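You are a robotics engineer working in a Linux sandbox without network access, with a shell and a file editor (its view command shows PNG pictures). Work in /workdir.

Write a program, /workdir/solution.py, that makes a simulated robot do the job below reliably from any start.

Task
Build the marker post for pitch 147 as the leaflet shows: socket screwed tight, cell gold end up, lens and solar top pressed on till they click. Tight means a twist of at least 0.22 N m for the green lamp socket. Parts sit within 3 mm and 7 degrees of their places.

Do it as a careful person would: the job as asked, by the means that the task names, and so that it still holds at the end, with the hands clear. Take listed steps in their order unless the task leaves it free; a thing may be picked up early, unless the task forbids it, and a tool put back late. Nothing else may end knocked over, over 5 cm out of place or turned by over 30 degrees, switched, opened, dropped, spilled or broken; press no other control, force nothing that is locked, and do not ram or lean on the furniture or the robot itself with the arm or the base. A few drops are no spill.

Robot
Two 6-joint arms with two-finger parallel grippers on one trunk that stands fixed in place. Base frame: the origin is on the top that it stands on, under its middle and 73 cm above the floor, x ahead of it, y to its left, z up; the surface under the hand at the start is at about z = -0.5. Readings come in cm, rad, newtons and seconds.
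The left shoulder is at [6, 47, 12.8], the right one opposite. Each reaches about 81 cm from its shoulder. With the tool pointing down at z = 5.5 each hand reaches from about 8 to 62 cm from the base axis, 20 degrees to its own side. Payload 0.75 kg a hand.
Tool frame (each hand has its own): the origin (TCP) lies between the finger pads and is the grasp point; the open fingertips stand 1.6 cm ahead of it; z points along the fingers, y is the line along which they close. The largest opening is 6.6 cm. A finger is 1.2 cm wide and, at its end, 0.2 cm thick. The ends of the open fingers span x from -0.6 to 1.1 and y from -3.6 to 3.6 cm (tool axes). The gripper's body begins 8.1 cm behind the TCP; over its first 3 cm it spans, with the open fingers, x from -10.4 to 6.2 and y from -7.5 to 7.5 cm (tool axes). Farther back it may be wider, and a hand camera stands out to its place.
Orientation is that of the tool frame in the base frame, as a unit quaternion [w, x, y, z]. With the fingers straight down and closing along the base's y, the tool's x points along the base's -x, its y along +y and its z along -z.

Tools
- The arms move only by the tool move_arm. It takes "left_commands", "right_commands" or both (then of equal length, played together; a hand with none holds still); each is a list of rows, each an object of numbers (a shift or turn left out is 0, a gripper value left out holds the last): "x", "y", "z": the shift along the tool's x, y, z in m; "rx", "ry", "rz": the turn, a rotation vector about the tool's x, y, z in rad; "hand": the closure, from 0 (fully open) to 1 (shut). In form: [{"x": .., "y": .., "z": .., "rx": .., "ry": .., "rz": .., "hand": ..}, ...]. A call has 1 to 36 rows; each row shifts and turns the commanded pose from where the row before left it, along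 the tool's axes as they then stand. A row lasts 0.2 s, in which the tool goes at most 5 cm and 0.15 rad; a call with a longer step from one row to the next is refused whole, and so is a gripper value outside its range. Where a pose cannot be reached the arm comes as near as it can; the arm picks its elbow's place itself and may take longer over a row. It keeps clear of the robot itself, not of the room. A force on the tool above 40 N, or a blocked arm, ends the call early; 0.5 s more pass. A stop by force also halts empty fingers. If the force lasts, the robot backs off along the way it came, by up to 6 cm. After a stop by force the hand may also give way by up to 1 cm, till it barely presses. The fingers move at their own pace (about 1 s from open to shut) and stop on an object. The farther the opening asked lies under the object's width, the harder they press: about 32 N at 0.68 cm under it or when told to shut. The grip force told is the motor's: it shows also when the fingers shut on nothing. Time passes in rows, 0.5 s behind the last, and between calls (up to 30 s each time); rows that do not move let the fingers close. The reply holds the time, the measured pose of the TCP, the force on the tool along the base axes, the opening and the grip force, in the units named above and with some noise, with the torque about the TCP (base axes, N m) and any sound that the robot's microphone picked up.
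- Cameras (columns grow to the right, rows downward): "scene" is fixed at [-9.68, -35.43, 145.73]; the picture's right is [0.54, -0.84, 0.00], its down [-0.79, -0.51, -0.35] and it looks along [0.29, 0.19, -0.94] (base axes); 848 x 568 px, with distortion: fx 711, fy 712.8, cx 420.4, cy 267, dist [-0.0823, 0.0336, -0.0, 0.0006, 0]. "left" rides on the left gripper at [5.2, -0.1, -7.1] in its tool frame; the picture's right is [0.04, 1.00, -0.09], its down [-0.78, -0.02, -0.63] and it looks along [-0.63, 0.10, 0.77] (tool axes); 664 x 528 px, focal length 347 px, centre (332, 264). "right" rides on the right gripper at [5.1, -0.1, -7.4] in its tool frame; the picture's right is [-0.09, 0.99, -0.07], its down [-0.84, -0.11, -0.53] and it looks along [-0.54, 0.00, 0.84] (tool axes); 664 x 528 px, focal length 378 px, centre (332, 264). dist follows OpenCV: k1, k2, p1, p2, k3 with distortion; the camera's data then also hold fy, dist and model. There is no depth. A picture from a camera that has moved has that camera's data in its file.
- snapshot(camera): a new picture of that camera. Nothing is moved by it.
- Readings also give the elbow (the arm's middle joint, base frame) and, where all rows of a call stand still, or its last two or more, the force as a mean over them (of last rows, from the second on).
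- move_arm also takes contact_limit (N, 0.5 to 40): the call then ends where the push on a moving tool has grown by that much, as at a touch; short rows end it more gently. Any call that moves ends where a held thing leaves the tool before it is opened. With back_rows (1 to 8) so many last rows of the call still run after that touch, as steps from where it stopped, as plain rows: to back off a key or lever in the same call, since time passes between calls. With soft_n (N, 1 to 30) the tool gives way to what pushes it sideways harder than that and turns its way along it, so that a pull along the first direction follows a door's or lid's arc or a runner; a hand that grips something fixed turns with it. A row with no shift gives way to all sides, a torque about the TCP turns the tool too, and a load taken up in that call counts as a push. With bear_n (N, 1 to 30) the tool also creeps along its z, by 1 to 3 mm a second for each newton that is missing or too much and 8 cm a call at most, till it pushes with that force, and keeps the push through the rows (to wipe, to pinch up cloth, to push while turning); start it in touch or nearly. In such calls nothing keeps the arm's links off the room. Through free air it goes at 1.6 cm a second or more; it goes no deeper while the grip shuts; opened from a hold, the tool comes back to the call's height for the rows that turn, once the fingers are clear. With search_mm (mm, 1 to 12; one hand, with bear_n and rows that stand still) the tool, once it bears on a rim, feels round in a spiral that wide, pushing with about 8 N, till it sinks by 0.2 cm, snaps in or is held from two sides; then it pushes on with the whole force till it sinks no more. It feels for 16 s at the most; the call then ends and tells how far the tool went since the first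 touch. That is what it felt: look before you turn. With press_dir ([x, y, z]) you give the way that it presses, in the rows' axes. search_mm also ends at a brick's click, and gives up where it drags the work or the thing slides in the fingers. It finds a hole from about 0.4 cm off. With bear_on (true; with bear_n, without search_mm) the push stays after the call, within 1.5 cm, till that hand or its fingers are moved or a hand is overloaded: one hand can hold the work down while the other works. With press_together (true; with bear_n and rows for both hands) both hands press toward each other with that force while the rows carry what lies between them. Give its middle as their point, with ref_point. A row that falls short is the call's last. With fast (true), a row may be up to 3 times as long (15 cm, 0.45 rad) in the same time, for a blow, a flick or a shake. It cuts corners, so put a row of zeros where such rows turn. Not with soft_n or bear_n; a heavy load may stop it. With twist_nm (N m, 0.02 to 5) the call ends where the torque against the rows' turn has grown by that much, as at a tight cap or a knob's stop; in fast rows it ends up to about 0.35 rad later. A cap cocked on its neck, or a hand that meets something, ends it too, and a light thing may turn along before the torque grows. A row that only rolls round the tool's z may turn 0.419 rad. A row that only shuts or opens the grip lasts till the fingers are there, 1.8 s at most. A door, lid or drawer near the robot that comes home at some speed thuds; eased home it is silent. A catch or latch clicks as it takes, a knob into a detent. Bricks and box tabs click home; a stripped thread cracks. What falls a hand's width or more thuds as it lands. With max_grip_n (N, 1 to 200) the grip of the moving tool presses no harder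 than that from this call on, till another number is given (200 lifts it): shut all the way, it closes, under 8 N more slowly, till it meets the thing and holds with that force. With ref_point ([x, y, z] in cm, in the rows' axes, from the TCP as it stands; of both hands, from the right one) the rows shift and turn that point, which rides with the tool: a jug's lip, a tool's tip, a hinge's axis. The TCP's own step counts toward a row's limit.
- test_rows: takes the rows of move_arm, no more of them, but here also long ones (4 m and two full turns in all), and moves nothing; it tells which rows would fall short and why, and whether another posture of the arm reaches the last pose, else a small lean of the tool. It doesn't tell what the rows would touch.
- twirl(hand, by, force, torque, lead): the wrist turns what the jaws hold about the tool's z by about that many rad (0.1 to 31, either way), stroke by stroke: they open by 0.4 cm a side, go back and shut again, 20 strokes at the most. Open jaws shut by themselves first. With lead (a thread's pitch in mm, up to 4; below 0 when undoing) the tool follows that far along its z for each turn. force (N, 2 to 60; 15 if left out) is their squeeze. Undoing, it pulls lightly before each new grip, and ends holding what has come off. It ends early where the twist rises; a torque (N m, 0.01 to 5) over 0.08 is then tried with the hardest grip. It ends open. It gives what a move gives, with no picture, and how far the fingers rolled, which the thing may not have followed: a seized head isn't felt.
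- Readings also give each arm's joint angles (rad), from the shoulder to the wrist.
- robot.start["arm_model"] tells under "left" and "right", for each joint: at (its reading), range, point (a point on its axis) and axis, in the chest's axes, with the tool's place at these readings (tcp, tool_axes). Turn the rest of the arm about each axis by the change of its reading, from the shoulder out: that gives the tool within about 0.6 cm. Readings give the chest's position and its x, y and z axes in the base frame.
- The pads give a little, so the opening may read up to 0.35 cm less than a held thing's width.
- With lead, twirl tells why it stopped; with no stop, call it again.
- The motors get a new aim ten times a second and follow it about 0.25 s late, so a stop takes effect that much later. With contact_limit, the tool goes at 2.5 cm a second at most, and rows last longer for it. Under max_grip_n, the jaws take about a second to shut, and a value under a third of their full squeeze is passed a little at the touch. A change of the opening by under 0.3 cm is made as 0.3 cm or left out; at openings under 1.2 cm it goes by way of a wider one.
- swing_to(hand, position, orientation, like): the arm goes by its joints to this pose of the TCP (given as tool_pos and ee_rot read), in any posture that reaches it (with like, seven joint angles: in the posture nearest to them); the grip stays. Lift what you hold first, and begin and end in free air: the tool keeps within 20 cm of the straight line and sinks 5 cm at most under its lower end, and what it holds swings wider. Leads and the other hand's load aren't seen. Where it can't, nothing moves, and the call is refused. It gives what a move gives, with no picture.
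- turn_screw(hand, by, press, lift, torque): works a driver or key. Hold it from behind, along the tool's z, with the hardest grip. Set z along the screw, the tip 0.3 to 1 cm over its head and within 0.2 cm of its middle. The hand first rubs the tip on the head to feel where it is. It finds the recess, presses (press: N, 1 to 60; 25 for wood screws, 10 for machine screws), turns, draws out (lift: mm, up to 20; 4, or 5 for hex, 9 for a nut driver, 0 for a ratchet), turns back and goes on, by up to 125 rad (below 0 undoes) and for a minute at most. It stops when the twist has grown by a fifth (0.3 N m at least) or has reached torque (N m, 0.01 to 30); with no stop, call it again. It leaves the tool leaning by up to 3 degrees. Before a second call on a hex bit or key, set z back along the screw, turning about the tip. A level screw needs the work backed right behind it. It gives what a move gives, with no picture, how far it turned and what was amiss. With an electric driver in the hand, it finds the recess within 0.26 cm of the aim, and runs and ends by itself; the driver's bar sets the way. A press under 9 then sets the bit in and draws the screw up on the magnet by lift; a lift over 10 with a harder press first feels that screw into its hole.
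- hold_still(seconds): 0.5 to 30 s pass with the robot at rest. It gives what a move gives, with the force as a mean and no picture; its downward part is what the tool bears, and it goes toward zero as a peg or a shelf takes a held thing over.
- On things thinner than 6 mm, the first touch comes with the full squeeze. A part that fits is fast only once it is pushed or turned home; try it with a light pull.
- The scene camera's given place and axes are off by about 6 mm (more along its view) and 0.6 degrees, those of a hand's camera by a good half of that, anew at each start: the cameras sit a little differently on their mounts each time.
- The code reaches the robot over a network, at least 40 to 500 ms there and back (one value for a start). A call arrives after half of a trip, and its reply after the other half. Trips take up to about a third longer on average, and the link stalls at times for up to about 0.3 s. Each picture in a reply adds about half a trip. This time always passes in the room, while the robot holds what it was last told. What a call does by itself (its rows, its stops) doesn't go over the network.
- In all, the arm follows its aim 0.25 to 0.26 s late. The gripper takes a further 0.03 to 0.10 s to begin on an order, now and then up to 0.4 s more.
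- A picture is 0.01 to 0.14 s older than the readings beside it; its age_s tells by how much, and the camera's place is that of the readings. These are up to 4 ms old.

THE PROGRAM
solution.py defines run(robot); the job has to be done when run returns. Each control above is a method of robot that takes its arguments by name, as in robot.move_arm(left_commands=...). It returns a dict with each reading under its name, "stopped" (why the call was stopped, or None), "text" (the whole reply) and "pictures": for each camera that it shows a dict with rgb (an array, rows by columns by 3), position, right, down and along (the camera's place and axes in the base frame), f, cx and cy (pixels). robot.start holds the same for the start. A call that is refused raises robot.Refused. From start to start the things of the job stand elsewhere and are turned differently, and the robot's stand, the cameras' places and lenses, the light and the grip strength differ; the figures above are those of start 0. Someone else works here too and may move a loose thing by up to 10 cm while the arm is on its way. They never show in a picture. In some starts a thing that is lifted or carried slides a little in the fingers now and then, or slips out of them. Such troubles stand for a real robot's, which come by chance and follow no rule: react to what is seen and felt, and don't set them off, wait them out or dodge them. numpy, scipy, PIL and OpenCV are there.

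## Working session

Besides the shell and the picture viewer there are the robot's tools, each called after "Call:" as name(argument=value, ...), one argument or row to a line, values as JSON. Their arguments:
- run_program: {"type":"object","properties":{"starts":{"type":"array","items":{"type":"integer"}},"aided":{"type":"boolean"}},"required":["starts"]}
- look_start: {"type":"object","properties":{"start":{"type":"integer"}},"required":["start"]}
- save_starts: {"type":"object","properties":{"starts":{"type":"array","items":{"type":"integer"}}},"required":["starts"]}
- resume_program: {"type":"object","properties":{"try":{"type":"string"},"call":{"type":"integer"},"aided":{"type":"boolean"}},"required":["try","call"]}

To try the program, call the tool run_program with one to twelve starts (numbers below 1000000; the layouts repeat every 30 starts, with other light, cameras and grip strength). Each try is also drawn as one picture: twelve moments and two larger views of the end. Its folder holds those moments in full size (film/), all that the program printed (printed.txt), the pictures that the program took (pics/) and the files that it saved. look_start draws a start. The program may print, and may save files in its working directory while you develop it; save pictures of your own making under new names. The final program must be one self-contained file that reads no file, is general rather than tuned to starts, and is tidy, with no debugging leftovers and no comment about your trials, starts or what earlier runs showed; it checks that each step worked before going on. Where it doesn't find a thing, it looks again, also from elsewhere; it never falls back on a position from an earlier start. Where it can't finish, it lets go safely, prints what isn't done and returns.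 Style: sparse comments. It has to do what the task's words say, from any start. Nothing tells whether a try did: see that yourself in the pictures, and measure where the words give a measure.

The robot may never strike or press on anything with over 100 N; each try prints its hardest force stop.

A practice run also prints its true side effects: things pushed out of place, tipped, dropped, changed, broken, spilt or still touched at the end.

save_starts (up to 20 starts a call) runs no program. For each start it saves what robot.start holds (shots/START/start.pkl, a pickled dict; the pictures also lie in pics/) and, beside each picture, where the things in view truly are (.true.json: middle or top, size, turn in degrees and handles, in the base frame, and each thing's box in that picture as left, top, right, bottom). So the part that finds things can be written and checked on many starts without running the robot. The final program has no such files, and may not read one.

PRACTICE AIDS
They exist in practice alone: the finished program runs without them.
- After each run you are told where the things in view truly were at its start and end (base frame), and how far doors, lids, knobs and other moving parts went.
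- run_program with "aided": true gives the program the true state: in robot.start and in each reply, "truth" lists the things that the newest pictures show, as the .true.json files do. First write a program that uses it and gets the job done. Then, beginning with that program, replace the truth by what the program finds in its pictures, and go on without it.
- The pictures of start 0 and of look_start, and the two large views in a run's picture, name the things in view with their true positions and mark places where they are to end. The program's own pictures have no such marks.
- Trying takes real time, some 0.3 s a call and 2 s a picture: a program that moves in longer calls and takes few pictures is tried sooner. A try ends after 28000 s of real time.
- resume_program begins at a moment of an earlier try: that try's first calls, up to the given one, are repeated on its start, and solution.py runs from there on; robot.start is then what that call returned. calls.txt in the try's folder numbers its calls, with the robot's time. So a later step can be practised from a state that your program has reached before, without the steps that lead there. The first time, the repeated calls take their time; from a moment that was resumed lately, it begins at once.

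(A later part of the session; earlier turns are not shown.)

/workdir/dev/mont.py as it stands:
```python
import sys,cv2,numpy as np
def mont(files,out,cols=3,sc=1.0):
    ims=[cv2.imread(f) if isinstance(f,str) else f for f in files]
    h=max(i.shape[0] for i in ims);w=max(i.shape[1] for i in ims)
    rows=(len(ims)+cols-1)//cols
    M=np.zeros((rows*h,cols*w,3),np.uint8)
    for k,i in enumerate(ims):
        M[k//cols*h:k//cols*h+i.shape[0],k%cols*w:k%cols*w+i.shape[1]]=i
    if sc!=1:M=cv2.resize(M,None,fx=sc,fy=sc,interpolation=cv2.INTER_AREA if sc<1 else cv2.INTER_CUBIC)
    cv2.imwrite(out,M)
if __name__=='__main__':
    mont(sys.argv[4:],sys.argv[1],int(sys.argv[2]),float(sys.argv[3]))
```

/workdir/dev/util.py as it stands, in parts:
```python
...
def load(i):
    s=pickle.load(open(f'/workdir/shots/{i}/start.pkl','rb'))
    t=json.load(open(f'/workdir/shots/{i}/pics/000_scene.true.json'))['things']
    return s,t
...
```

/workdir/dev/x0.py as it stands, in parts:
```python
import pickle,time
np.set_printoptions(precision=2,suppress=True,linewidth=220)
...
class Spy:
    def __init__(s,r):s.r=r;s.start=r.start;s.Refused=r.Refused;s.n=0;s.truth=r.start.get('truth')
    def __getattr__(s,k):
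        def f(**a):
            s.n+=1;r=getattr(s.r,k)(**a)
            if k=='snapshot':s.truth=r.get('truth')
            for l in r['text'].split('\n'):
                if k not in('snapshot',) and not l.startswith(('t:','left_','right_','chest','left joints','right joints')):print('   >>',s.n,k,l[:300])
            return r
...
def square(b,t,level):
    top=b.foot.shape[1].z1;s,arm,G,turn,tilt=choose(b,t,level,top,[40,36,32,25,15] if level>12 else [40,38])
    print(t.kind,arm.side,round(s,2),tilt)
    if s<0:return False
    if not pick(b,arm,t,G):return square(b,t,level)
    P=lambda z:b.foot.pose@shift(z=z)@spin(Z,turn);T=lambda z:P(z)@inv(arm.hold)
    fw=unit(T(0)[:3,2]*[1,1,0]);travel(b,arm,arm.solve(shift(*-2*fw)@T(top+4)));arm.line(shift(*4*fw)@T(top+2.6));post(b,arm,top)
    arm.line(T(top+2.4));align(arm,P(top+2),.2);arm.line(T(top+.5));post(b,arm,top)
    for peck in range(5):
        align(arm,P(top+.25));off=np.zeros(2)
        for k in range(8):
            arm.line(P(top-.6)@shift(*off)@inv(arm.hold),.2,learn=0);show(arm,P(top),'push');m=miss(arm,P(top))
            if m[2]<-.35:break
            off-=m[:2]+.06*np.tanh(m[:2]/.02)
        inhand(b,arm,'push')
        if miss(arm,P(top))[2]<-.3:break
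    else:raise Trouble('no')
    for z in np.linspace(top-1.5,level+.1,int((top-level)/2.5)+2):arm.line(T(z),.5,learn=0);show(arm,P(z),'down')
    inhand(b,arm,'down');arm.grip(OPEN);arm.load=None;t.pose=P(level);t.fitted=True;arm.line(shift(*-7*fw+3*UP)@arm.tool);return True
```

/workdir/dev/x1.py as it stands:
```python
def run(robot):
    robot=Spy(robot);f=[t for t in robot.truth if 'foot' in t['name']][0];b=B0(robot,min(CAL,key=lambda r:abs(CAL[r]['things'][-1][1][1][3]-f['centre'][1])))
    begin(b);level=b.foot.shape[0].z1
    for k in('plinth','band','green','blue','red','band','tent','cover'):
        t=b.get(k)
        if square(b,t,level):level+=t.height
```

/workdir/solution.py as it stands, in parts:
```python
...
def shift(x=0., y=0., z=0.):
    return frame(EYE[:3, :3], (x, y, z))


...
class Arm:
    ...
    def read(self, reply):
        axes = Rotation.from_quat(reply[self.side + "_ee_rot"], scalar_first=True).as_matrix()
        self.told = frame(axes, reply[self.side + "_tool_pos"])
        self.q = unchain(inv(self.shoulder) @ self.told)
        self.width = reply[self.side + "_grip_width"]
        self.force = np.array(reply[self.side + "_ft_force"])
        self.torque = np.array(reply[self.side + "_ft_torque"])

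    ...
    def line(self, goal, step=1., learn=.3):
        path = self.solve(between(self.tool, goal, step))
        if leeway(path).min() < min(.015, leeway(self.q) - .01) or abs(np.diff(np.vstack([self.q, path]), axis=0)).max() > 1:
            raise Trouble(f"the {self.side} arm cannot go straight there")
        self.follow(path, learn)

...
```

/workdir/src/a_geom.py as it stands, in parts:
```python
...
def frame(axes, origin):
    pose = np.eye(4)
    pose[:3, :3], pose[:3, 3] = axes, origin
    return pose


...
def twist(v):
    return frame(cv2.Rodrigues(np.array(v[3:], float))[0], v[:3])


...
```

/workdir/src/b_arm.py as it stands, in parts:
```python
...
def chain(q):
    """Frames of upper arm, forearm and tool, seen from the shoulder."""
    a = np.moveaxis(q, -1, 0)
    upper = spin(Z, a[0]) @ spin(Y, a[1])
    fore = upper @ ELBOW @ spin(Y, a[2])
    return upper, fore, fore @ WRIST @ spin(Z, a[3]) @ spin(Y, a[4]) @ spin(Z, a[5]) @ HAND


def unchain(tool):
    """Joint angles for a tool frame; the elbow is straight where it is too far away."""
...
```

```bash
cd /workdir; head -150 runs/009_start0/printed.txt | cut -c1-110
```

```text
plinth left 0.25 40
 look [-0.06  0.56  0.09] 0.67
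 look [ 0.26 -0.18  0.12] 0.7
 settle True 5 [ 2.5 -1.9 -0.9]
 grip 5.08 5.13793439535546 31.9 [-0.65  0.98 -0.52]
 inhand lift 24 [ 0.4   0.1  -0.38 -0.2   0.55 -0.15] 0.61 w 5.08
 inhand post 28 [-0.11  0.04  0.1   0.23  0.33  0.06] 0.61 w 5.08
 post [-0.24 -0.66 -0.07  0.    0.01  0.15] 0.6
   align 9 [ 0.85 -0.17 -1.25]
 inhand post 41 [ 0.01  0.05  0.04 -0.4   0.05 -0.31] 0.68 w 5.08
 post [-0.47  0.36  0.01 -0.01 -0.    0.3 ] 0.56
   align 13 [-0.08  0.27  0.23]
   push 55 [-0.2  0.8 -5.5  0.4  0.   0.2] [ 2.9 -4.5  0.6] [ 0.12  0.   -0.05]
 inhand push 57 [ 0.21 -0.13 -0.53  0.21 -1.79  0.36] 0.64 w 5.08
   down 58 [ 0.4  0.6  2.  -0.2  0.1 -0.2] [ 2.8 -4.9  0.9] [ 0.1   0.04 -0.03]
   down 59 [ 0.2  1.   9.5  0.8  0.3 -0.4] [ 0.4 -0.8  1.1] [ 0.1   0.03 -0.07]
   down 60 [-0.5  0.7 10.4  1.   0.4 -0.1] [-0.5  0.6  0.4] [-0.09 -0.02  0.01]
   down 61 [-0.5  0.8 11.1  1.2  0.6 -0. ] [-1.3  2.5  2.2] [ 0.13  0.14 -0.09]
   down 62 [-0.6  0.9  8.2  0.6  0.3 -0. ] [-0.6  1.7  0.1] [ 0.    0.06 -0.01]
   down 63 [-0.6  0.9  9.9  0.7  0.6 -0.4] [-1.9  5.1  4.1] [ 0.13  0.09 -0.19]
   down 64 [-0.6  1.7 11.6  1.1  0.4 -0.4] [-1.7  5.3  4.5] [ 0.15  0.09 -0.16]
   down 65 [-0.3  2.1  7.1  0.7  0.  -0.2] [-0.5  0.8  0.8] [ 0.1   0.06 -0.09]
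 inhand down 67 [-0.25  0.    0.35 -0.05  0.68 -0.07] 0.28 w 5.08
band right 0.25 40
 look [-0.17 -1.07 -0.08] 0.6
 look [ 0.24  0.1  -0.16] 0.5
 settle True 1 [-0.3 -0.1  1.4]
 grip 4.58 4.7342395500061025 32.2 [ 0.2   0.43 -0.14]
 inhand lift 86 [-0.45 -0.33  0.89  0.19  1.59  0.07] 0.54 w 4.58
 inhand post 91 [-0.45 -0.11  0.52 -0.38  1.02 -0.08] 0.59 w 4.58
 post [ 2.84  0.12 -0.03 -0.03 -0.02 -0.45] 0.56
   align 0 [ 0.78 -1.28  0.01]
 inhand post 95 [ 0.26  0.11 -0.28 -0.86 -0.88 -0.67] 0.6 w 4.58
 post [-0.03 -0.27 -0.09 -0.02  0.02 -0.04] 0.59
   align 10 [-0.28  0.15 -0.97]
   push 106 [ 0.1  0.  -2.7 -0.1 -0.2  0.1] [3.2 2.2 3.9] [0.02 0.04 0.03]
   push 107 [ 0.1  0.  -2.7 -0.1 -0.2  0.1] [2.1 2.9 2.6] [ 0.05 -0.03 -0.04]
   push 108 [ 0.1  0.  -2.7 -0.1 -0.2  0.1] [2.6 2.8 1.6] [ 0.04  0.   -0.02]
   push 109 [ 0.   0.1 -2.7 -0.2 -0.3  0.2] [1.9 2.5 3.1] [ 0.07 -0.07 -0.01]
   push 110 [ 0.   0.  -2.7 -0.3 -0.2  0.2] [1.8 3.1 1.4] [ 0.06 -0.02 -0.08]
   push 111 [ 0.  -0.1 -2.7 -0.3 -0.4  0.3] [0.8 1.4 2. ] [ 0.04 -0.05 -0.02]
   push 112 [ 0.  -0.1 -2.7 -0.3 -0.5  0.3] [3.1 4.4 1.9] [0.05 0.   0.03]
   push 113 [ 0.  -0.1 -2.7 -0.3 -0.5  0.3] [1.6 3.7 1.9] [ 0.1  -0.09 -0.02]
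 inhand push 115 [ 0.71  0.02 -0.67  0.9  -3.    0.69] 0.57 w 4.58
   align 6 [-0.34 -0.08 -0.57]
   push 122 [ 0.1  0.1 -3.4 -0.1 -0.3 -0.2] [2.4 2.8 2.7] [-0.02  0.    0.06]
   push 123 [ 0.1  0.1 -3.5 -0.1 -0.3 -0.2] [0.9 0.4 0.8] [0.06 0.01 0.  ]
 inhand push 125 [ 0.19  0.09 -0.18  0.22 -0.96  0.05] 0.64 w 4.58
   down 126 [ 0.5 -0.   3.6 -0.2 -0.5 -0.1] [0.7 0.4 1.2] [-0.05  0.    0.07]
   down 127 [ 0.5  0.1  4.1 -0.4 -0.7 -0.1] [1.1 0.1 1.2] [0.02 0.02 0.04]
   down 128 [ 0.7  0.1  1.8 -0.2 -0.4  0. ] [1.  0.5 1.9] [-0.01 -0.02  0.02]
   down 129 [ 1.2 -0.1  2.4 -0.3 -0.6 -0.1] [ 1.3 -0.6  1.5] [-0.01  0.04  0.08]
   down 130 [ 0.8  0.   2.7 -0.3 -0.7 -0. ] [0.7 0.4 1.4] [-0.02  0.01  0.03]
   down 131 [ 1.1  0.1  2.7 -0.2 -0.4  0. ] [ 1.8 -0.9  1.1] [-0.02  0.07  0.06]
   down 132 [ 0.9 -0.8  3.5 -0.2 -0.3 -0.1] [2.1 1.  2.1] [-0.04  0.03  0.04]
 inhand down 134 [-0.65  0.08  0.52  0.11  3.53  0.  ] 0.3 w 4.58
green right 0.25 40
 look [ 0.5  -0.32  0.04] 0.64
 look [ 0.06 -0.08  0.13] 0.63
 settle False 12 [-2.8 -0.8 -1.3]
 grip 4.3 4.422293533145236 31.7 [-0.28  0.1  -1.19]
 inhand lift 164 [ 0.44  0.03 -0.3  -0.04  0.58 -0.02] 0.62 w 4.3
 inhand post 169 [-0.03 -0.05  0.02 -0.27  0.02  0.03] 0.6 w 4.3
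 post [ 0.11  0.25  0.03 -0.03 -0.02 -0.15] 0.59
   align 3 [ 0.02  0.12 -1.3 ]
 inhand post 176 [-0.05 -0.12  0.15  1.04  0.15  0.56] 0.64 w 4.3
 post [-0.06  0.05 -0.11 -0.    0.03  0.05] 0.58
   align 3 [-0.13  0.09 -1.08]
   push 180 [-0.5  0.1 -4.2  0.2 -0.1  0.4] [1.1 1.5 2. ] [-0.07  0.04  0.04]
 inhand push 182 [ 0.03  0.05  0.7  -0.02  1.6  -0.01] 0.61 w 4.3
   down 183 [-0.1  1.   2.7  0.3 -0.6 -0. ] [1.6 1.3 1.2] [0.03 0.01 0.05]
   down 184 [ 0.4  0.9  2.8  0.5 -0.8  0. ] [2.  2.6 2. ] [-0.06  0.03  0.06]
   down 185 [ 0.3  1.   2.2  0.1 -0.4  0. ] [0.5 1.7 1.8] [ 0.01 -0.04  0.04]
   down 186 [ 0.3  1.   1.3  0.1 -0.1  0.3] [1.  0.3 1. ] [-0.04  0.05  0.06]
   down 187 [ 0.3  1.   2.9  0.4 -0.4  0.1] [0.9 0.7 1.6] [-0.08  0.07  0.05]
   down 188 [ 0.7  1.2  2.3  0.4 -0.2  0.1] [ 0.4 -1.2  2.2] [-0.04  0.09  0.12]
   down 189 [ 0.5  1.2  2.3  0.4 -0.4 -0.1] [ 0.3 -2.   5.2] [0.01 0.13 0.15]
 inhand down 191 [-0.9  -0.24 -0.93 -0.21 -3.72 -0.4 ] 0.21 w 4.3
blue left 0.25 40
 look [-0.41 -0.04  0.03] 0.76
 look [0.42 0.09 0.03] 0.77
 settle True 1 [ 1.  -0.9  1.1]
 grip 4.3 4.422293533145236 32.3 [ 0.2  -0.29  0.01]
 inhand lift 213 [-0.19  0.06  0.03  0.18  0.33 -0.14] 0.59 w 4.3
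 inhand post 218 [ 0.11  0.02 -0.17 -0.22 -0.1  -0.13] 0.62 w 4.3
 post [-0.83  0.18  0.06  0.01  0.    0.16] 0.56
   align 5 [-0.52  1.05 -1.48]
 inhand post 227 [-0.04  0.09  0.11 -0.52  0.09 -0.33] 0.7 w 4.3
 post [-0.17 -0.08  0.07  0.    0.02  0.12] 0.52
   align 13 [-0.28 -0.25  0.19]
   push 241 [-0.7 -0.1 -4.2 -0.3 -0.   0. ] [ 1.5 -4.6  1.1] [ 0.13  0.01 -0.03]
 inhand push 243 [ 0.03 -0.18 -0.21  0.65 -0.51  0.5 ] 0.67 w 4.3
   down 244 [-0.6  0.5  0.  -0.3  0.1 -0.4] [ 3.5 -5.5  0.8] [ 0.12  0.01 -0.03]
   down 245 [-0.6  0.4  4.2 -0.2  0.7 -0.3] [ 1.8 -2.6  1.1] [ 0.11  0.01 -0.01]
   down 246 [ 0.  -0.   9.4 -0.4  1.  -0.4] [-1.   2.1  0.6] [-0.07 -0.02  0.06]
   down 247 [-0.7 -0.7  9.8 -0.5  1.  -0.3] [-0.1  1.2  1.4] [ 0.15  0.02 -0.09]
   down 248 [-0.8 -0.8 12.  -0.4  0.9 -0.3] [-1.7  3.1  2. ] [ 0.15  0.06 -0.05]
   down 249 [-0.8 -0.7 11.8 -0.4  0.9 -0.3] [-0.5  1.8  2.9] [ 0.13  0.07 -0.09]
 inhand down 251 [ 1.69  0.27 -0.18  0.17  5.43  0.25] 0.18 w 4.3
red left 0.25 40
 look [-0.63  0.06  0.01] 0.72
 look [ 0.28 -0.08 -0.04] 0.75
 settle True 2 [-1.7 -1.  -2.2]
 grip 4.3 4.422293533145236 32.1 [-0.57 -0.53 -0.65]
 inhand lift 276 [ 0.03  0.13  0.44 -0.17  0.47 -0.25] 0.6 w 4.3
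 inhand post 282 [ 0.04 -0.01 -0.07 -0.02 -0.09  0.02] 0.61 w 4.3
 post [ 0.1   0.01  0.09 -0.   -0.   -0.01] 0.57
   align 14 [ 0.79 -1.71  0.65]
 inhand post 301 [ 0.08  0.01 -0.06 -0.04 -0.06 -0.03] 0.63 w 4.3
 post [-3.95  0.16  0.04  0.   -0.    0.12] 0.28
   align 14 [ 2.72 -3.45  7.8 ]
   push 317 [ 2.8 -3.3 10.5  0.1 -2.1  0. ] [  2.1 -14.4  17.8] [-0.12  0.11 -0.1 ]
   push 318 [ 1.  -3.3 11.   0.2 -2.2 -0.3] [  1.5 -12.2  16.8] [-0.32  0.01  0.  ]
   push 319 [ 0.1 -3.2 11.4  0.1 -2.2 -0.6] [ -1.3 -11.5  18.3] [-0.26 -0.05 -0.01]
   push 320 [ 0.2 -3.2 11.2  0.2 -1.9 -0.8] [ -0.6 -10.6  15.9] [-0.17  0.08  0.02]
   push 321 [ 0.5 -3.  11.1 -0.1 -2.  -1.1] [ -2.4 -10.3  15.6] [-0.26  0.02  0.04]
   push 322 [ 0.2 -3.  11.1 -0.2 -1.8 -1.6] [-3.2 -9.7 14.9] [-0.28  0.04  0.04]
   push 323 [ 0.4 -2.8 11.1 -0.3 -2.  -2. ] [ -5.3 -11.5  16.8] [-0.08  0.1  -0.03]
   push 324 [ 1.2 -2.6 10.8 -0.3 -2.1 -2.4] [ -2.9 -10.7  17.7] [-0.17  0.02  0.03]
 inhand push 326 [ 0.11 -0.01 -0.05 -0.08 -0.05  0.07] 0.63 w 4.3
   align 14 [ 1.11 -1.18  7.67]
   push 342 [ -7.8   2.5 -35.9  -0.2   3.9  -0.2] [-0.1 -6.9  4.1] [-0.03  0.04  0.08]
 inhand push 344 [-2.72 -0.15  5.92 -0.27 -2.24  0.07] 0.27 w 4.3
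   down 345 [ -9.3   3.2 -39.3  -0.6   5.3  -0.5] [  4.  -13.9   2.4] [0.17 0.03 0.  ]
   down 346 [ -8.    3.8 -24.1   0.    3.4  -0.3] [  3.1 -13.9   6.5] [ 0.17  0.14 -0.09]
   down 347 [-5.   3.9 -9.3  0.2  1.5 -0.1] [  3.4 -14.8  14.3] [ 0.07  0.16 -0.15]
   down 348 [-0.4  4.1  2.2  0.6 -0.2  0.2] [  4.5 -17.   18.9] [-0.06  0.13 -0.13]
   down 349 [-3.8  5.7  1.9  0.2  0.2  0.6] [ 0.2 -6.  26.3] [-0.15  0.2  -0.08]
 inhand down 351 [  5.64  -0.51 -12.71   0.77  -4.96  -0.09] 0.31 w 4.3
   >> 352 move_arm heard: thud
band left 0.14 32
 look [-0.37 -0.01 -0.13] 0.73
 look [ 0.1  -0.06 -0.18] 0.58
 settle False 12 [-2.5  0.2  1.9]
 grip 4.58 4.7342395500061025 32.3 [3.61 0.42 0.72]
 inhand lift 389 [-0.47  0.18  0.47 -0.09  0.3  -0.56] 0.49 w 4.58
 inhand post 393 [ 0.15  0.01 -0.23  0.49 -1.77  0.23] 0.51 w 4.58
 post [ 0.4  -0.11  0.01 -0.   -0.    0.81] 0.17
   align 5 [ 0.81 -0.28 -1.11]
 inhand post 402 [ 0.07  0.02 -0.11 -0.03 -0.82 -0.04] 0.56 w 4.58
 post [-1.78 -0.31 -0.01 -0.   -0.    0.21] 0.19
   align 14 [-0.15 -0.62  1.09]
   push 418 [-0.8  0.5 -3.2 -0.   0.1 -0.1] [ 2.3 -5.8 11.5] [ 0.17  0.04 -0.02]
   push 419 [-0.5 -0.4 -4.9  0.2  0.1 -0.2] [-1.  -0.7  9.3] [ 0.09 -0.05  0.01]
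 inhand push 421 [-1.9   0.52  3.63 -0.04 10.5  -0.28] 0.32 w 4.58
   down 422 [-3.6  1.8 -8.8  1.1  0.8  0.2] [-0.7  0.5  3.4] [-0.12  0.04  0.04]
   down 423 [-3.9  0.1 -2.5  0.2  0.4  0.3] [  4.3 -11.9   9.7] [0.18 0.1  0.04]
   down 424 [ -5.    3.1 -11.7   1.5   0.5  -0. ] [ 1.9 -7.1  2.5] [0.18 0.05 0.03]
   down 425 [ -5.9   3.8 -11.1   1.6   0.5  -0.5] [ 2.3 -6.8  2.2] [ 0.1   0.04 -0.02]
 inhand down 427 [-3.11  0.54  8.71  0.53 19.61 -0.13] 0.2 w 4.58
```

View /workdir/runs/009_start0/film.png

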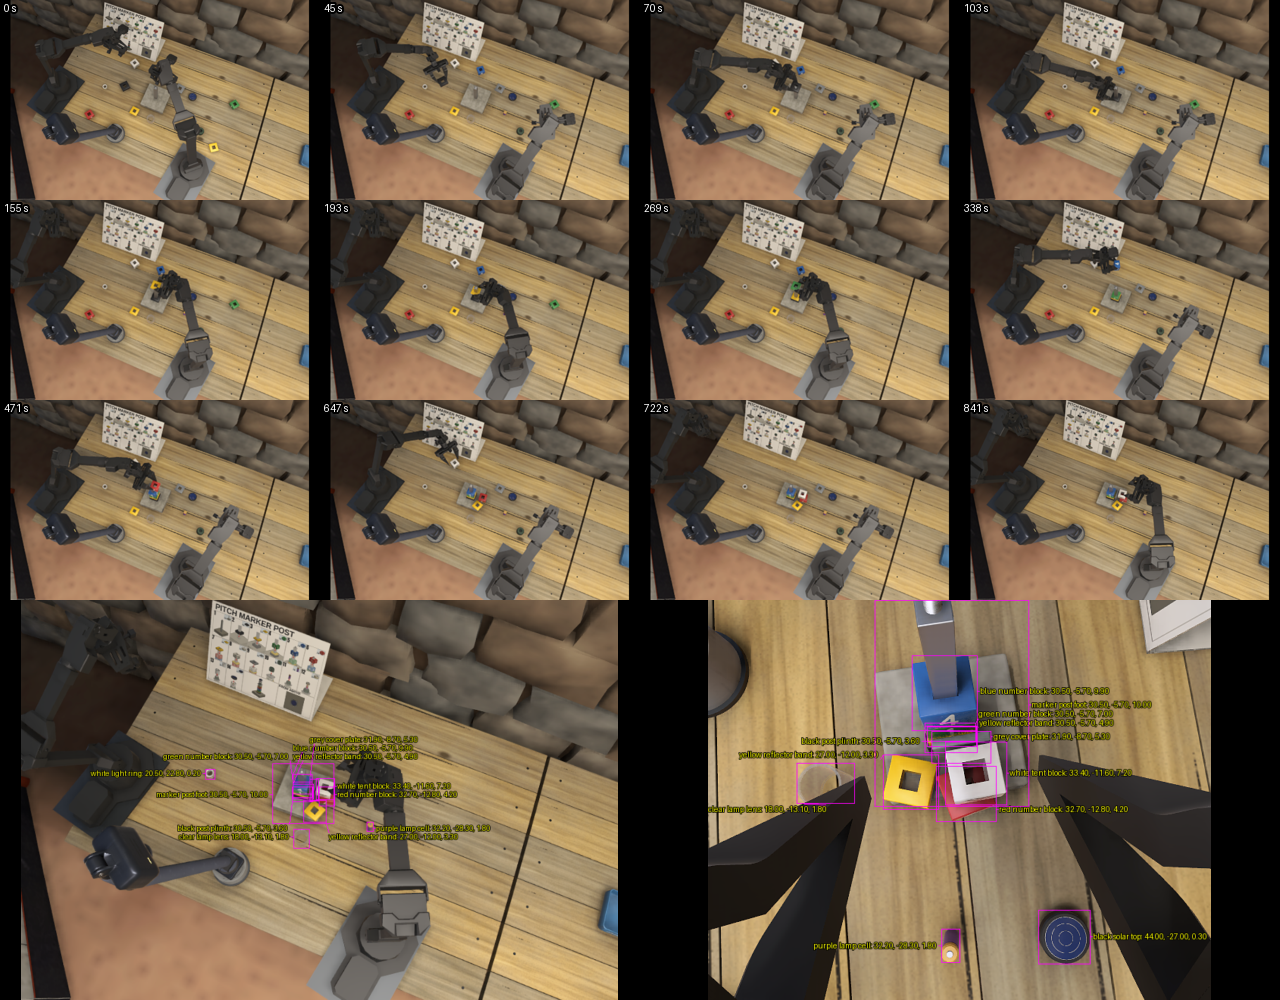

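```bash
cd /workdir/runs/009_start0; python3 ../../dev/mont.py /tmp/m.png 3 0.9 d0028.jpg d0041.jpg d0067.jpg d0095.jpg d0115.jpg d0227.jpg d0282.jpg d0301.jpg d0326.jpg; sed -n '283,300p' calls.txt | cut -c1-220
```

```text
283 452.8 s move_arm
284 453.8 s move_arm
285 454.7 s move_arm
286 455.6 s move_arm
287 456.5 s move_arm
288 457.4 s move_arm
289 458.4 s move_arm
290 459.3 s move_arm
291 460.4 s move_arm
292 461.4 s move_arm
293 462.2 s move_arm
294 463.2 s move_arm
295 464.1 s move_arm
296 465.0 s move_arm
297 466.0 s move_arm
298 466.9 s move_arm
299 468.0 s move_arm
300 469.3 s hold_still
```

View /tmp/m.png

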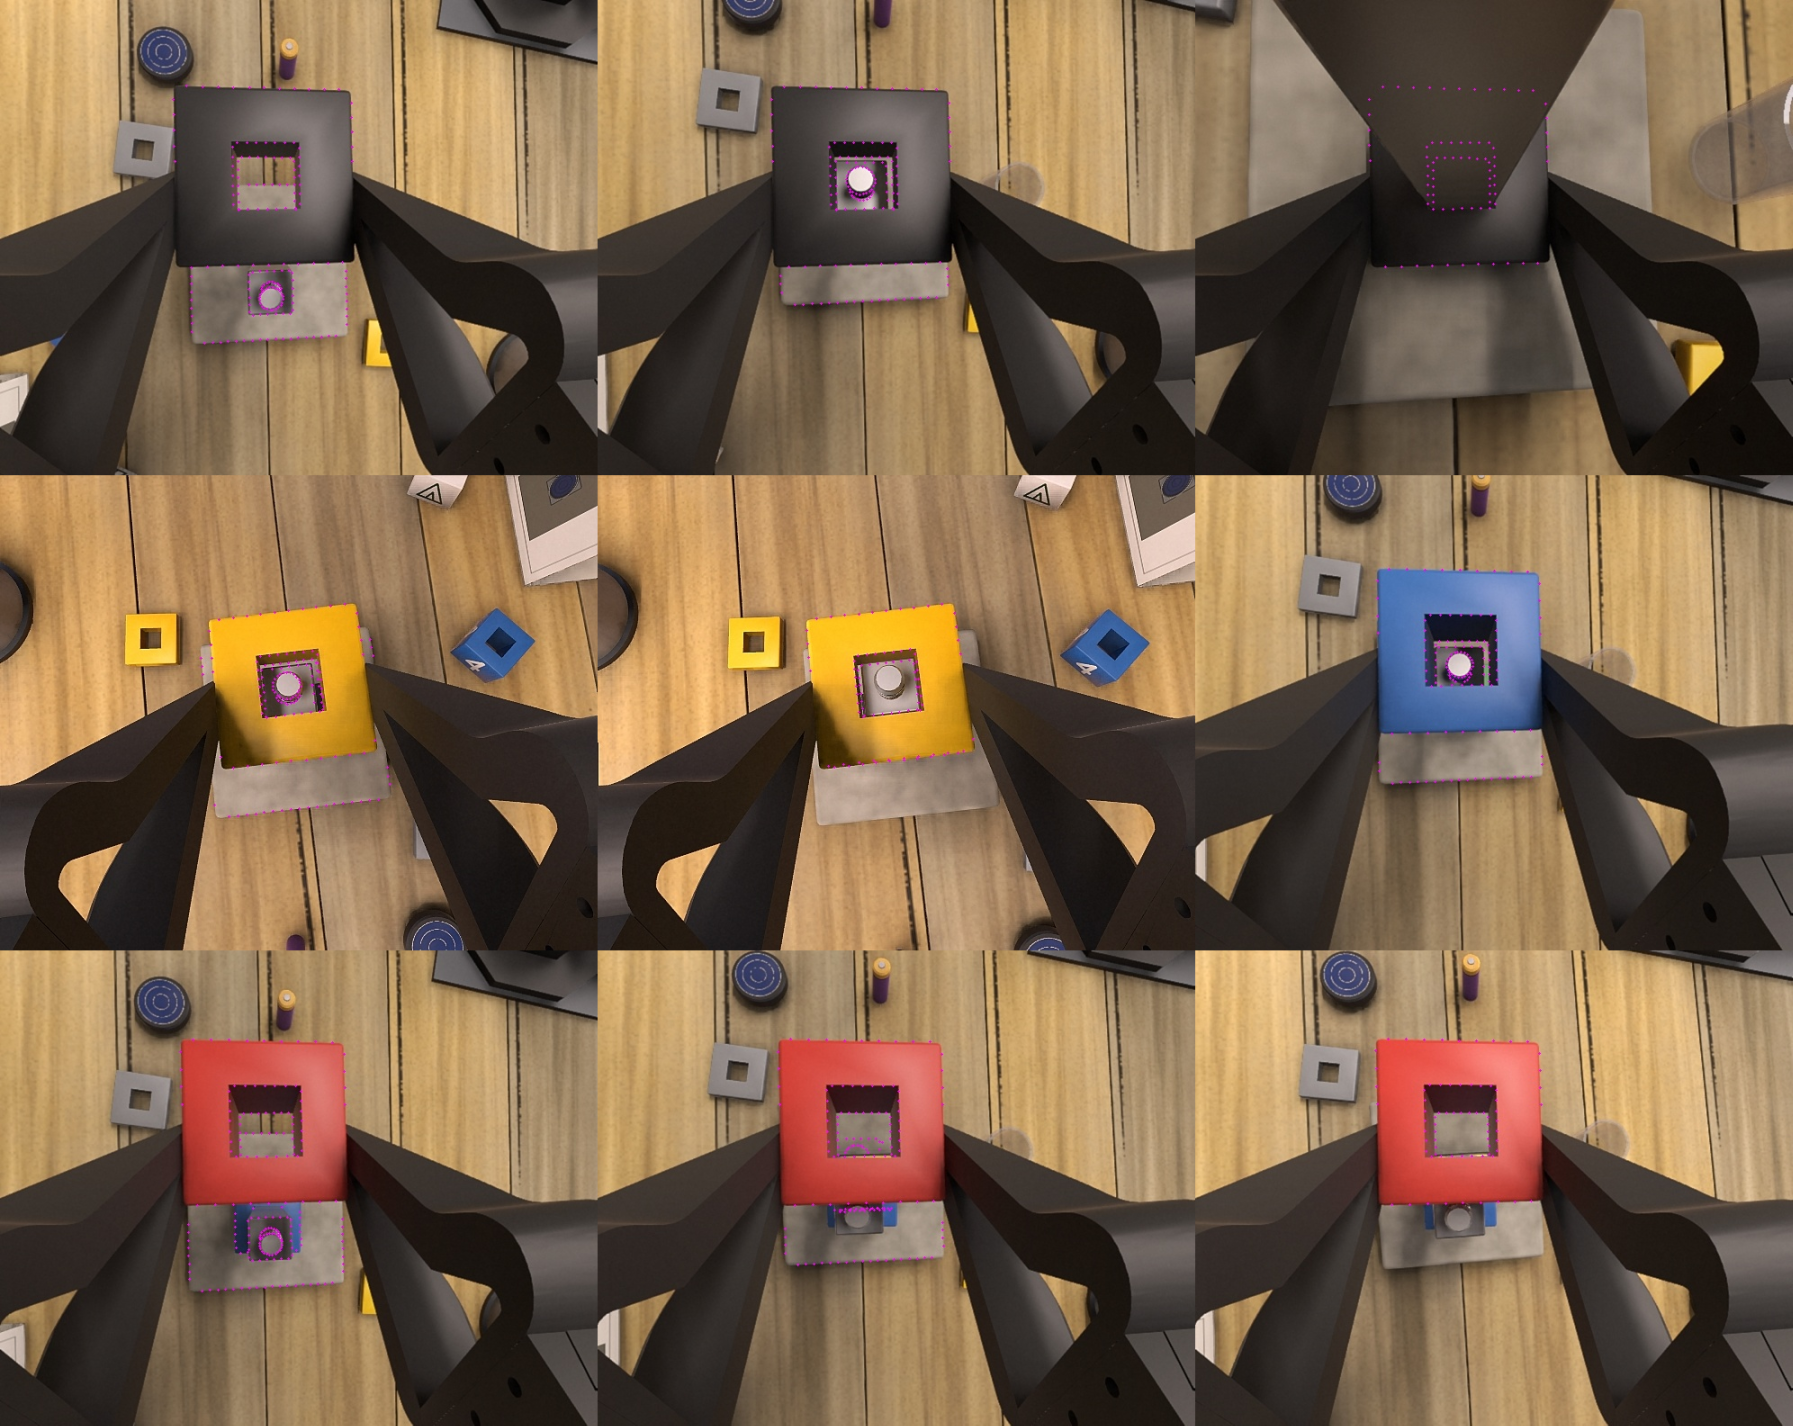

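```bash
cd /workdir; python3 - <<'E'
s=open('dev/x0.py').read()
s=s.replace("s.n=0;s.truth","s.n=0;s.log=[('start',{},{a:b for a,b in r.start.items() if a!='pictures'})];s.truth")
s=s.replace("            if k=='snapshot':s.truth","            s.log.append((k,a,{x:y for x,y in r.items() if x!='pictures'}))\n            if k=='snapshot':s.truth")
s=s.replace("T(top+4)));arm.line(shift(*4*fw)@T(top+2.6))","T(top+5)));arm.line(shift(*4.3*fw)@T(top+4))").replace("arm.line(T(top+2.4));","arm.line(T(top+4));")
open('dev/x0.py','w').write(s)
s=open('dev/x1.py').read()
s=s.replace("def run(robot):\n    robot=Spy(robot);","def run(robot):\n    robot=Spy(robot)\n    try:main(robot)\n    finally:pickle.dump(robot.log,open('log.pkl','wb'))\ndef main(robot):\n    ")
open('dev/x1.py','w').write(s)
E
sed -i "s/^import pickle,time/import pickle,time,builtins\n_o=open('out.txt','w')\ndef print(*a):builtins.print(*a,file=_o,flush=True)/" dev/x0.py
cat src/[a-d]_*.py dev/xcal.py dev/x0.py dev/x1.py > solution.py
```

```text
(no output)
```

Call:
run_program(
  starts=[0,2,5],
  aided=true,
)

```text
start 0: the program crashed; ended at 474 s after 288 calls; force stops 0; side effects: post band1 is still touched; picture: runs/010_start0/film.png
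truly, at the start (base frame, cm): black post plinth middle [27.5, 12.4, 0.3], turned 151.0 degrees; yellow reflector band middle [23.8, -52.8, 0.0], turned 134.0 degrees; green number block middle [53.1, -51.2, 1.0], turned 152.0 degrees; blue number block middle [48.4, -1.0, 1.0], turned 140.0 degrees; red number block middle [0.8, 19.7, 1.0], turned -23.0 degrees; yellow reflector band middle [17.4, -1.8, 0.0], turned 5.0 degrees; white tent block middle [43.6, 15.7, 1.0], turned -110.0 degrees; grey cover plate middle [44.8, -17.5, 0.0], turned -88.0 degrees; purple lamp cell middle [32.2, -28.3, 1.8], turned 54.0 degrees; white light ring middle [20.5, 22.8, 0.2], turned -72.0 degrees; green lamp socket middle [27.8, -41.5, 0.9], turned 157.0 degrees; clear lamp lens middle [18.0, -13.1, 1.8], turned -77.0 degrees; black solar top middle [44.0, -27.0, 0.3], turned -76.0 degrees; marker post foot middle [30.9, -8.5, 10.0], turned -80.0 degrees; leaflet middle [57.8, 26.3, 11.9], turned -80.0 degrees
truly, at the end (base frame, cm): black post plinth middle [31.0, -8.6, 3.5], turned -171.0 degrees; yellow reflector band middle [31.0, -8.5, 4.9], turned 100.0 degrees; green number block middle [31.0, -8.5, 6.9], turned 10.0 degrees; blue number block middle [31.0, -8.5, 9.9], turned 99.0 degrees; red number block middle [31.0, -8.5, 12.9], turned -81.0 degrees; yellow reflector band middle [30.4, -6.6, 24.7], turned 10.0 degrees; grey cover plate middle [44.8, -17.5, 0.0], turned -88.0 degrees; purple lamp cell middle [32.2, -28.3, 1.8], turned 54.0 degrees; white light ring middle [20.5, 22.8, 0.2], turned -72.0 degrees; green lamp socket middle [27.8, -41.5, 0.9], turned 157.0 degrees; clear lamp lens middle [18.0, -13.1, 1.8], turned -77.0 degrees; black solar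 top middle [44.0, -27.0, 0.3], turned -76.0 degrees; marker post foot middle [30.9, -8.5, 10.0], turned -80.0 degrees
Traceback (most recent call last):
  File "solution.py", line 754, in run
    try:main(robot)
        ~~~~^^^^^^^
  File "solution.py", line 761, in main
    if square(b,t,level):level+=t.height
       ~~~~~~^^^^^^^^^^^
  File "solution.py", line 739, in square
    fw=unit(T(0)[:3,2]*[1,1,0]);travel(b,arm,arm.solve(shift(*-2*fw)@T(top+5)));arm.line(shift(*4.3*fw)@T(top+4));post(b,arm,top)
                                                                                ~~~~~~~~^^^^^^^^^^^^^^^^^^^^^^^^^
  File "solution.py", line 283, in line
    raise Trouble(f"the {self.side} arm cannot go straight there")
<run_path>.Trouble: the left arm cannot go straight there

start 2: the program ran to its end; ended at 742 s after 473 calls; force stops 0; side effects: none; picture: runs/010_start2/film.png
truly, at the start (base frame, cm): black post plinth middle [42.2, 21.4, -0.1], turned -117.0 degrees; yellow reflector band middle [56.4, -22.2, -0.4], turned -94.0 degrees; green number block middle [43.1, -20.4, 0.6], turned 1.0 degrees; blue number block middle [32.9, -22.3, 0.6], turned -20.0 degrees; red number block middle [50.0, -2.7, 0.6], turned -129.0 degrees; yellow reflector band middle [35.3, 40.0, -0.4], turned 111.0 degrees; white tent block middle [27.6, 31.4, 0.6], turned -45.0 degrees; grey cover plate middle [47.2, -33.5, -0.5], turned 164.0 degrees; purple lamp cell middle [21.0, 5.6, 1.5], turned 114.0 degrees; white light ring middle [22.8, -3.1, -0.2], turned 43.0 degrees; green lamp socket middle [20.1, -35.1, 0.5], turned 16.0 degrees; clear lamp lens middle [29.0, 12.9, 1.5], turned 9.0 degrees; black solar top middle [34.9, 25.2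, -0.1], turned 97.0 degrees; marker post foot middle [33.9, 0.8, 10.1], turned -84.0 degrees; leaflet middle [59.9, 38.4, 13.2], turned -81.0 degrees
truly, at the end (base frame, cm): black post plinth middle [34.0, 0.7, 3.3], turned -84.0 degrees; yellow reflector band middle [34.0, 0.8, 4.8], turned -84.0 degrees; green number block middle [33.9, 0.8, 6.9], turned 95.0 degrees; blue number block middle [34.0, 0.8, 10.0], turned 96.0 degrees; red number block middle [33.9, 0.7, 13.1], turned -84.0 degrees; yellow reflector band middle [33.9, 0.7, 15.2], turned -174.0 degrees; white tent block middle [33.9, 0.8, 17.4], turned -174.0 degrees; grey cover plate middle [33.9, 0.8, 19.4], turned 6.0 degrees; purple lamp cell middle [21.0, 5.6, 1.5], turned 114.0 degrees; white light ring middle [22.8, -3.1, -0.2], turned 43.0 degrees; green lamp socket middle [20.1, -35.1, 0.5], turned 16.0 degrees; clear lamp lens middle [29.0, 12.9, 1.5], turned 9.0 degrees; black solar top middle [34.9, 25.2, -0.1], turned 97.0 degrees; marker post foot middle [33.9, 0.8, 10.1], turned -84.0 degrees; leaflet middle [61.6, 38.4, 13.2], turned -83.0 degrees

start 5: the program ran to its end; ended at 726 s after 467 calls; force stops 0; side effects: none; picture: runs/010_start5/film.png
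truly, at the start (base frame, cm): black post plinth middle [32.7, -21.3, 0.2], turned -62.0 degrees; yellow reflector band middle [18.4, -10.6, -0.1], turned 100.0 degrees; green number block middle [43.3, 18.4, 1.0], turned 57.0 degrees; blue number block middle [33.0, 19.4, 1.0], turned 177.0 degrees; red number block middle [58.2, -9.5, 1.0], turned -30.0 degrees; yellow reflector band middle [11.8, 8.7, -0.1], turned 95.0 degrees; white tent block middle [35.9, -36.8, 1.0], turned 23.0 degrees; grey cover plate middle [20.3, 41.2, -0.2], turned 131.0 degrees; purple lamp cell middle [27.7, -39.4, 1.8], turned 79.0 degrees; white light ring middle [48.5, -42.4, 0.1], turned 135.0 degrees; green lamp socket middle [46.8, 0.0, 0.9], turned 125.0 degrees; clear lamp lens middle [18.1, 21.0, 1.9], turned 134.0 degrees; black solar top middle [28.2, 36.8, 0.2], turned 83.0 degrees; marker post foot middle [33.8, -4.2, 10.9], turned -84.0 degrees; leaflet middle [61.2, 26.2, 12.8], turned -83.0 degrees
truly, at the end (base frame, cm): black post plinth middle [33.9, -4.2, 3.8], turned -173.0 degrees; yellow reflector band middle [33.9, -4.3, 5.3], turned -174.0 degrees; green number block middle [33.9, -4.3, 7.6], turned 96.0 degrees; blue number block middle [33.8, -4.2, 10.8], turned -84.0 degrees; red number block middle [33.8, -4.2, 14.1], turned 6.0 degrees; yellow reflector band middle [33.9, -4.2, 16.4], turned -174.0 degrees; white tent block middle [33.8, -4.3, 18.6], turned 6.0 degrees; grey cover plate middle [33.8, -4.3, 20.7], turned -83.0 degrees; purple lamp cell middle [27.7, -39.4, 1.8], turned 79.0 degrees; white light ring middle [48.5, -42.4, 0.1], turned 135.0 degrees; green lamp socket middle [46.8, 0.0, 0.9], turned 125.0 degrees; clear lamp lens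 middle [18.1, 21.0, 1.9], turned 134.0 degrees; black solar top middle [28.2, 36.8, 0.2], turned 83.0 degrees; marker post foot middle [33.8, -4.3, 10.9], turned -84.0 degrees; leaflet middle [62.6, 26.3, 12.8], turned -85.0 degrees
```

```bash
cd /workdir; cat > dev/lag.py <<'E'
exec(''.join(open('src/%s.py'%f).read() for f in('a_geom','b_arm')))
import pickle,sys
np.set_printoptions(precision=2,suppress=True,linewidth=220)
def jacob(q):
    T=chain(q)[2];D=chain(q+1e-5*np.eye(6))[2];return np.c_[(D[:,:3,3]-T[:3,3])/100,Rotation.from_matrix(D[:,:3,:3]@T[:3,:3].T).as_rotvec()]/1e-5
def grav(q):
    f=lambda q:sum(m*.0981*(L@np.r_[c,1])[...,2] for L,m,c in zip(chain(q),(.8,.75,.8),([4,0,21],[0,0,18],[-1.8,0,-10.5])))
    return (f(q+1e-5*np.eye(6))-f(q))/1e-5
def data(run,h):
    L=pickle.load(open(f'runs/{run}/log.pkl','rb'));S=shift(6,47 if h=='left' else -47,12.81)
    P=lambda r:inv(S)@frame(Rotation.from_quat(r[h+'_ee_rot'],scalar_first=True).as_matrix(),r[h+'_tool_pos'])
    T=frame(np.diag([-1,1,-1.]),P(L[0][2])[:3,3]);o=[]
    for i,(n,k,r) in enumerate(L):
        if n=='move_arm' and h+'_commands' in k:
            for w in k[h+'_commands']:T=T@twist([w['x']*100,w['y']*100,w['z']*100,w['rx'],w['ry'],w['rz']])
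            q=unchain(P(r));o.append((T,q,-jacob(q)@np.r_[r[h+'_ft_force'],r[h+'_ft_torque']],grav(q),i))
    return map(np.array,zip(*o))
if __name__=='__main__':
  im=np.full((1200,1800,3),255,'uint8');row=0
  for run in sys.argv[1:]:
    for h in('left','right'):
        T,Q,tau,G,I=data(run,h)
        def f(x):return (unchain(shift(*x[:3])@T)-Q-tau*x[3:9]-G*x[9:15])*1000
        o=least_squares(lambda x:f(x).ravel(),np.zeros(15),loss='soft_l1',f_scale=3);x=o.x;print(run,h,x[:3],'K',1/x[3:9],'sag',x[9:]*1000,f(x).std(0))
        E=(unchain(shift(*x[:3])@T)-Q)*1000;d=np.diff(Q,axis=0,prepend=Q[:1])*1000
        for j in range(6):
            x0,y0=j*300+150,row*200+100;cv2.line(im,(x0-140,y0),(x0+140,y0),(0,0,0))
            for y in(-20,-10,10,20):cv2.line(im,(x0-140,y0+4*y),(x0+140,y0+4*y),(200,200,200))
            g=G[:,j] if j else Q[:,0];g=(g-g.mean())/np.ptp(g)*200
            for a,e,s in zip(g,E[:,j],d[:,j]):cv2.circle(im,(int(x0+a),int(y0-4*e)),2,(0,0,255) if s>3 else (255,0,0) if s<-3 else (150,150,150),-1)
        row+=1
  cv2.imwrite('/tmp/m.png',im)
E
python3 dev/lag.py 010_start0 010_start2 010_start5; grep -c 'push' runs/010_start*/out.txt; grep -h -A0 '   push\|>>' runs/010_start[25]/out.txt | cut -c1-100
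```

```text
010_start0 left [0.02 0.15 0.51] K [ -667.86    88.46   169.87  -149.32 -6020.45    26.46] sag [-9475.14     1.9      2.55    19.93     1.63   -70.84] [2.52 9.91 6.08 5.44 5.51 6.42]
010_start0 right [ 0.08 -0.07  0.68] K [ -354.07   124.22   143.29   177.03 -1023.9     66.3 ] sag [159.89   0.99   2.28  17.37   2.3  -65.6 ] [2.6  7.24 4.42 4.14 3.9  4.34]
010_start2 left [ 0.12 -0.07  0.51] K [ 192.18  299.46  162.4   348.63 2020.8     9.7 ] sag [-4510.59     0.81     2.97    17.56     5.46   -15.7 ] [3.69 8.1  4.47 4.61 4.88 5.27]
010_start2 right [ 0.18 -0.19  0.87] K [-521.82  113.26  142.2  3468.41 -375.42   30.87] sag [2070.84    1.24    2.57    8.68   11.95   -4.54] [ 2.86 10.2   4.8   4.34  4.92  5.07]
010_start5 left [0.13 0.11 0.67] K [ 1095.71   152.26   165.65  1879.14 -1058.89    11.29] sag [7682.53    2.51    1.91   17.57    5.15 -226.39] [ 4.08 11.54  7.55  4.35  5.73  5.6 ]
010_start5 right [0.02 0.02 0.41] K [-785.89   89.93  149.74  246.07  414.73   34.81] sag [-625.23    2.05    2.53   23.69    6.57  -42.23] [2.5  8.76 6.28 4.82 4.77 5.25]
runs/010_start0/out.txt:10
runs/010_start2/out.txt:30
runs/010_start5/out.txt:23
   push 53 [ 0.4  0.4 -1.7 -0.2 -0.3  0.1] [-2.6  5.5  8.8] [ 0.2   0.18 -0.13]
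   push 54 [-0.4 -0.  -5.9 -0.1 -0.1  0.4] [ 1.3 -3.1  0.5] [ 0.02  0.09 -0.02]
--
   push 118 [-0.2  0.4 -4.8  0.3  0.  -0.2] [0.4 2.3 1.9] [-0.09  0.04  0.07]
--
   push 178 [ 0.8 -0.2 -1.6 -0.5 -0.5  0.3] [0.8 1.2 1. ] [-0.09  0.03  0.04]
   push 179 [ 0.3  0.5 -4.8 -0.1 -0.2 -0. ] [3.1 4.5 1.2] [-0.07 -0.02  0.07]
--
   push 224 [-0.2 -0.1 -7.3  0.   0.1 -0.1] [2.5 2.7 0.9] [-0.1   0.06  0.07]
--
   push 269 [-0.   1.2 -1.5  0.1  0.7 -0.1] [2.4 0.6 5.3] [-0.15  0.1   0.07]
   push 270 [ 0.7 -0.2 -4.5 -0.1  0.5 -0.3] [4.1 3.1 0.9] [-0.03  0.06  0.02]
--
   push 328 [ 0.5 -0.3 -4.1  0.2  0.4 -0.2] [ 1.1 -2.3  1.4] [ 0.07  0.01 -0.08]
--
   push 372 [-0.6  0.  -0.9  0.4  0.2  0. ] [0.9 0.8 1.5] [ 0.08  0.06 -0.07]
   push 373 [-0.   0.1 -1.7  0.4  0.2  0.1] [ 0.  -0.7  1.3] [ 0.06  0.08 -0.05]
   push 374 [ 0.3  0.1 -2.7  0.4  0.2  0.1] [ 1.7 -2.2  1.3] [ 0.08  0.03 -0.02]
   push 375 [ 0.3  0.1 -2.8  0.4  0.3 -0.1] [ 0.4 -0.9 -0.1] [ 0.07 -0.06  0.02]
   push 376 [ 0.3 -0.  -2.7  0.3  0.2 -0.1] [-0.3 -0.1  0.1] [ 0.   -0.08  0.02]
   push 377 [ 0.1 -0.1 -2.5  0.4  0.3 -0.3] [-0.4 -1.2  0.1] [-0.01 -0.07 -0.01]
   push 378 [ 0.  -0.  -2.4  0.4  0.3 -0.1] [-0.3 -1.3  0.2] [-0.01  0.   -0.07]
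   push 379 [-0.   0.  -2.7  0.5  0.2 -0. ] [-1.8  1.8 -1. ] [0.02 0.02 0.01]
--
   push 397 [ 0.3  0.3 -3.7  0.2  0.2 -0.5] [ 0.4 -0.6  1.2] [ 0.06  0.02 -0.05]
--
   push 463 [ 0.7 -0.1 -1.1  0.2 -0.5  0.2] [0.8 0.6 1.4] [-0.08  0.    0.05]
   push 464 [ 1.2 -0.  -1.2  0.1 -0.6  0.1] [ 0.5 -0.4  1.9] [-0.09  0.02  0.04]
   push 465 [-0.4 -0.1 -4.6  0.1 -0.1 -0.2] [1.8 1.3 1.3] [0.   0.04 0.02]
--
   push 53 [-0.2 -0.3 -0.9 -0.3  0.6  0.3] [0.3 0.3 1.9] [-0.07  0.02  0.02]
   push 54 [ 0.5  0.2 -3.4 -0.2  0.3  0.1] [1.3 1.3 0.9] [-0.07  0.06  0.07]
   push 55 [-0.   0.  -5.2 -0.2  0.3  0.2] [-1.8 -1.5 -0.7] [-0.02 -0.06 -0.01]
--
   push 115 [-0.4 -0.1 -1.9 -0.1  0.5  0.1] [0.5 0.7 1.5] [-0.1   0.04  0.05]
   push 116 [ 0.4 -0.  -3.6  0.   0.3  0. ] [1.1 1.  0.8] [-0.06  0.04  0.04]
--
   push 124 [ 0.4  0.3 -4.6 -0.   0.1  0.2] [2.2 2.1 0.3] [-0.08  0.03  0.04]
--
   push 185 [-0.6 -0.4 -3.3 -0.1  0.4  0.2] [ 1.2 -0.6  0.1] [ 0.1   0.06 -0.05]
   push 186 [ 0.2 -0.1 -3.7 -0.1  0.1  0.1] [ 2.5 -3.6  1.8] [ 0.03  0.02 -0.07]
--
   push 252 [ 0.4  0.2 -5.9 -0.   0.1  0.2] [ 2.1 -3.8  0.3] [ 0.06  0.01 -0.04]
--
   push 292 [-0.2 -0.4 -5.2  0.2 -0.1  0.2] [1.5 1.3 0. ] [-0.07  0.03  0.05]
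--
   push 344 [-0.6  0.5 -4.6  0.3  0.2  0.1] [ 1.8 -2.6  0. ] [ 0.11  0.01 -0.04]
--
   push 393 [-0.   0.5 -3.3  0.1 -0.2  0.1] [1.2 1.3 0.7] [-0.07  0.08  0.04]
   push 394 [-0.4 -0.4 -5.1  0.2  0.1  0. ] [3.1 2.3 0.5] [-0.02  0.02  0.02]
--
   push 459 [-0.3  0.1 -6.6 -0.1 -0.   0.3] [ 0.9 -1.7  0.6] [0.11 0.03 0.03]
```

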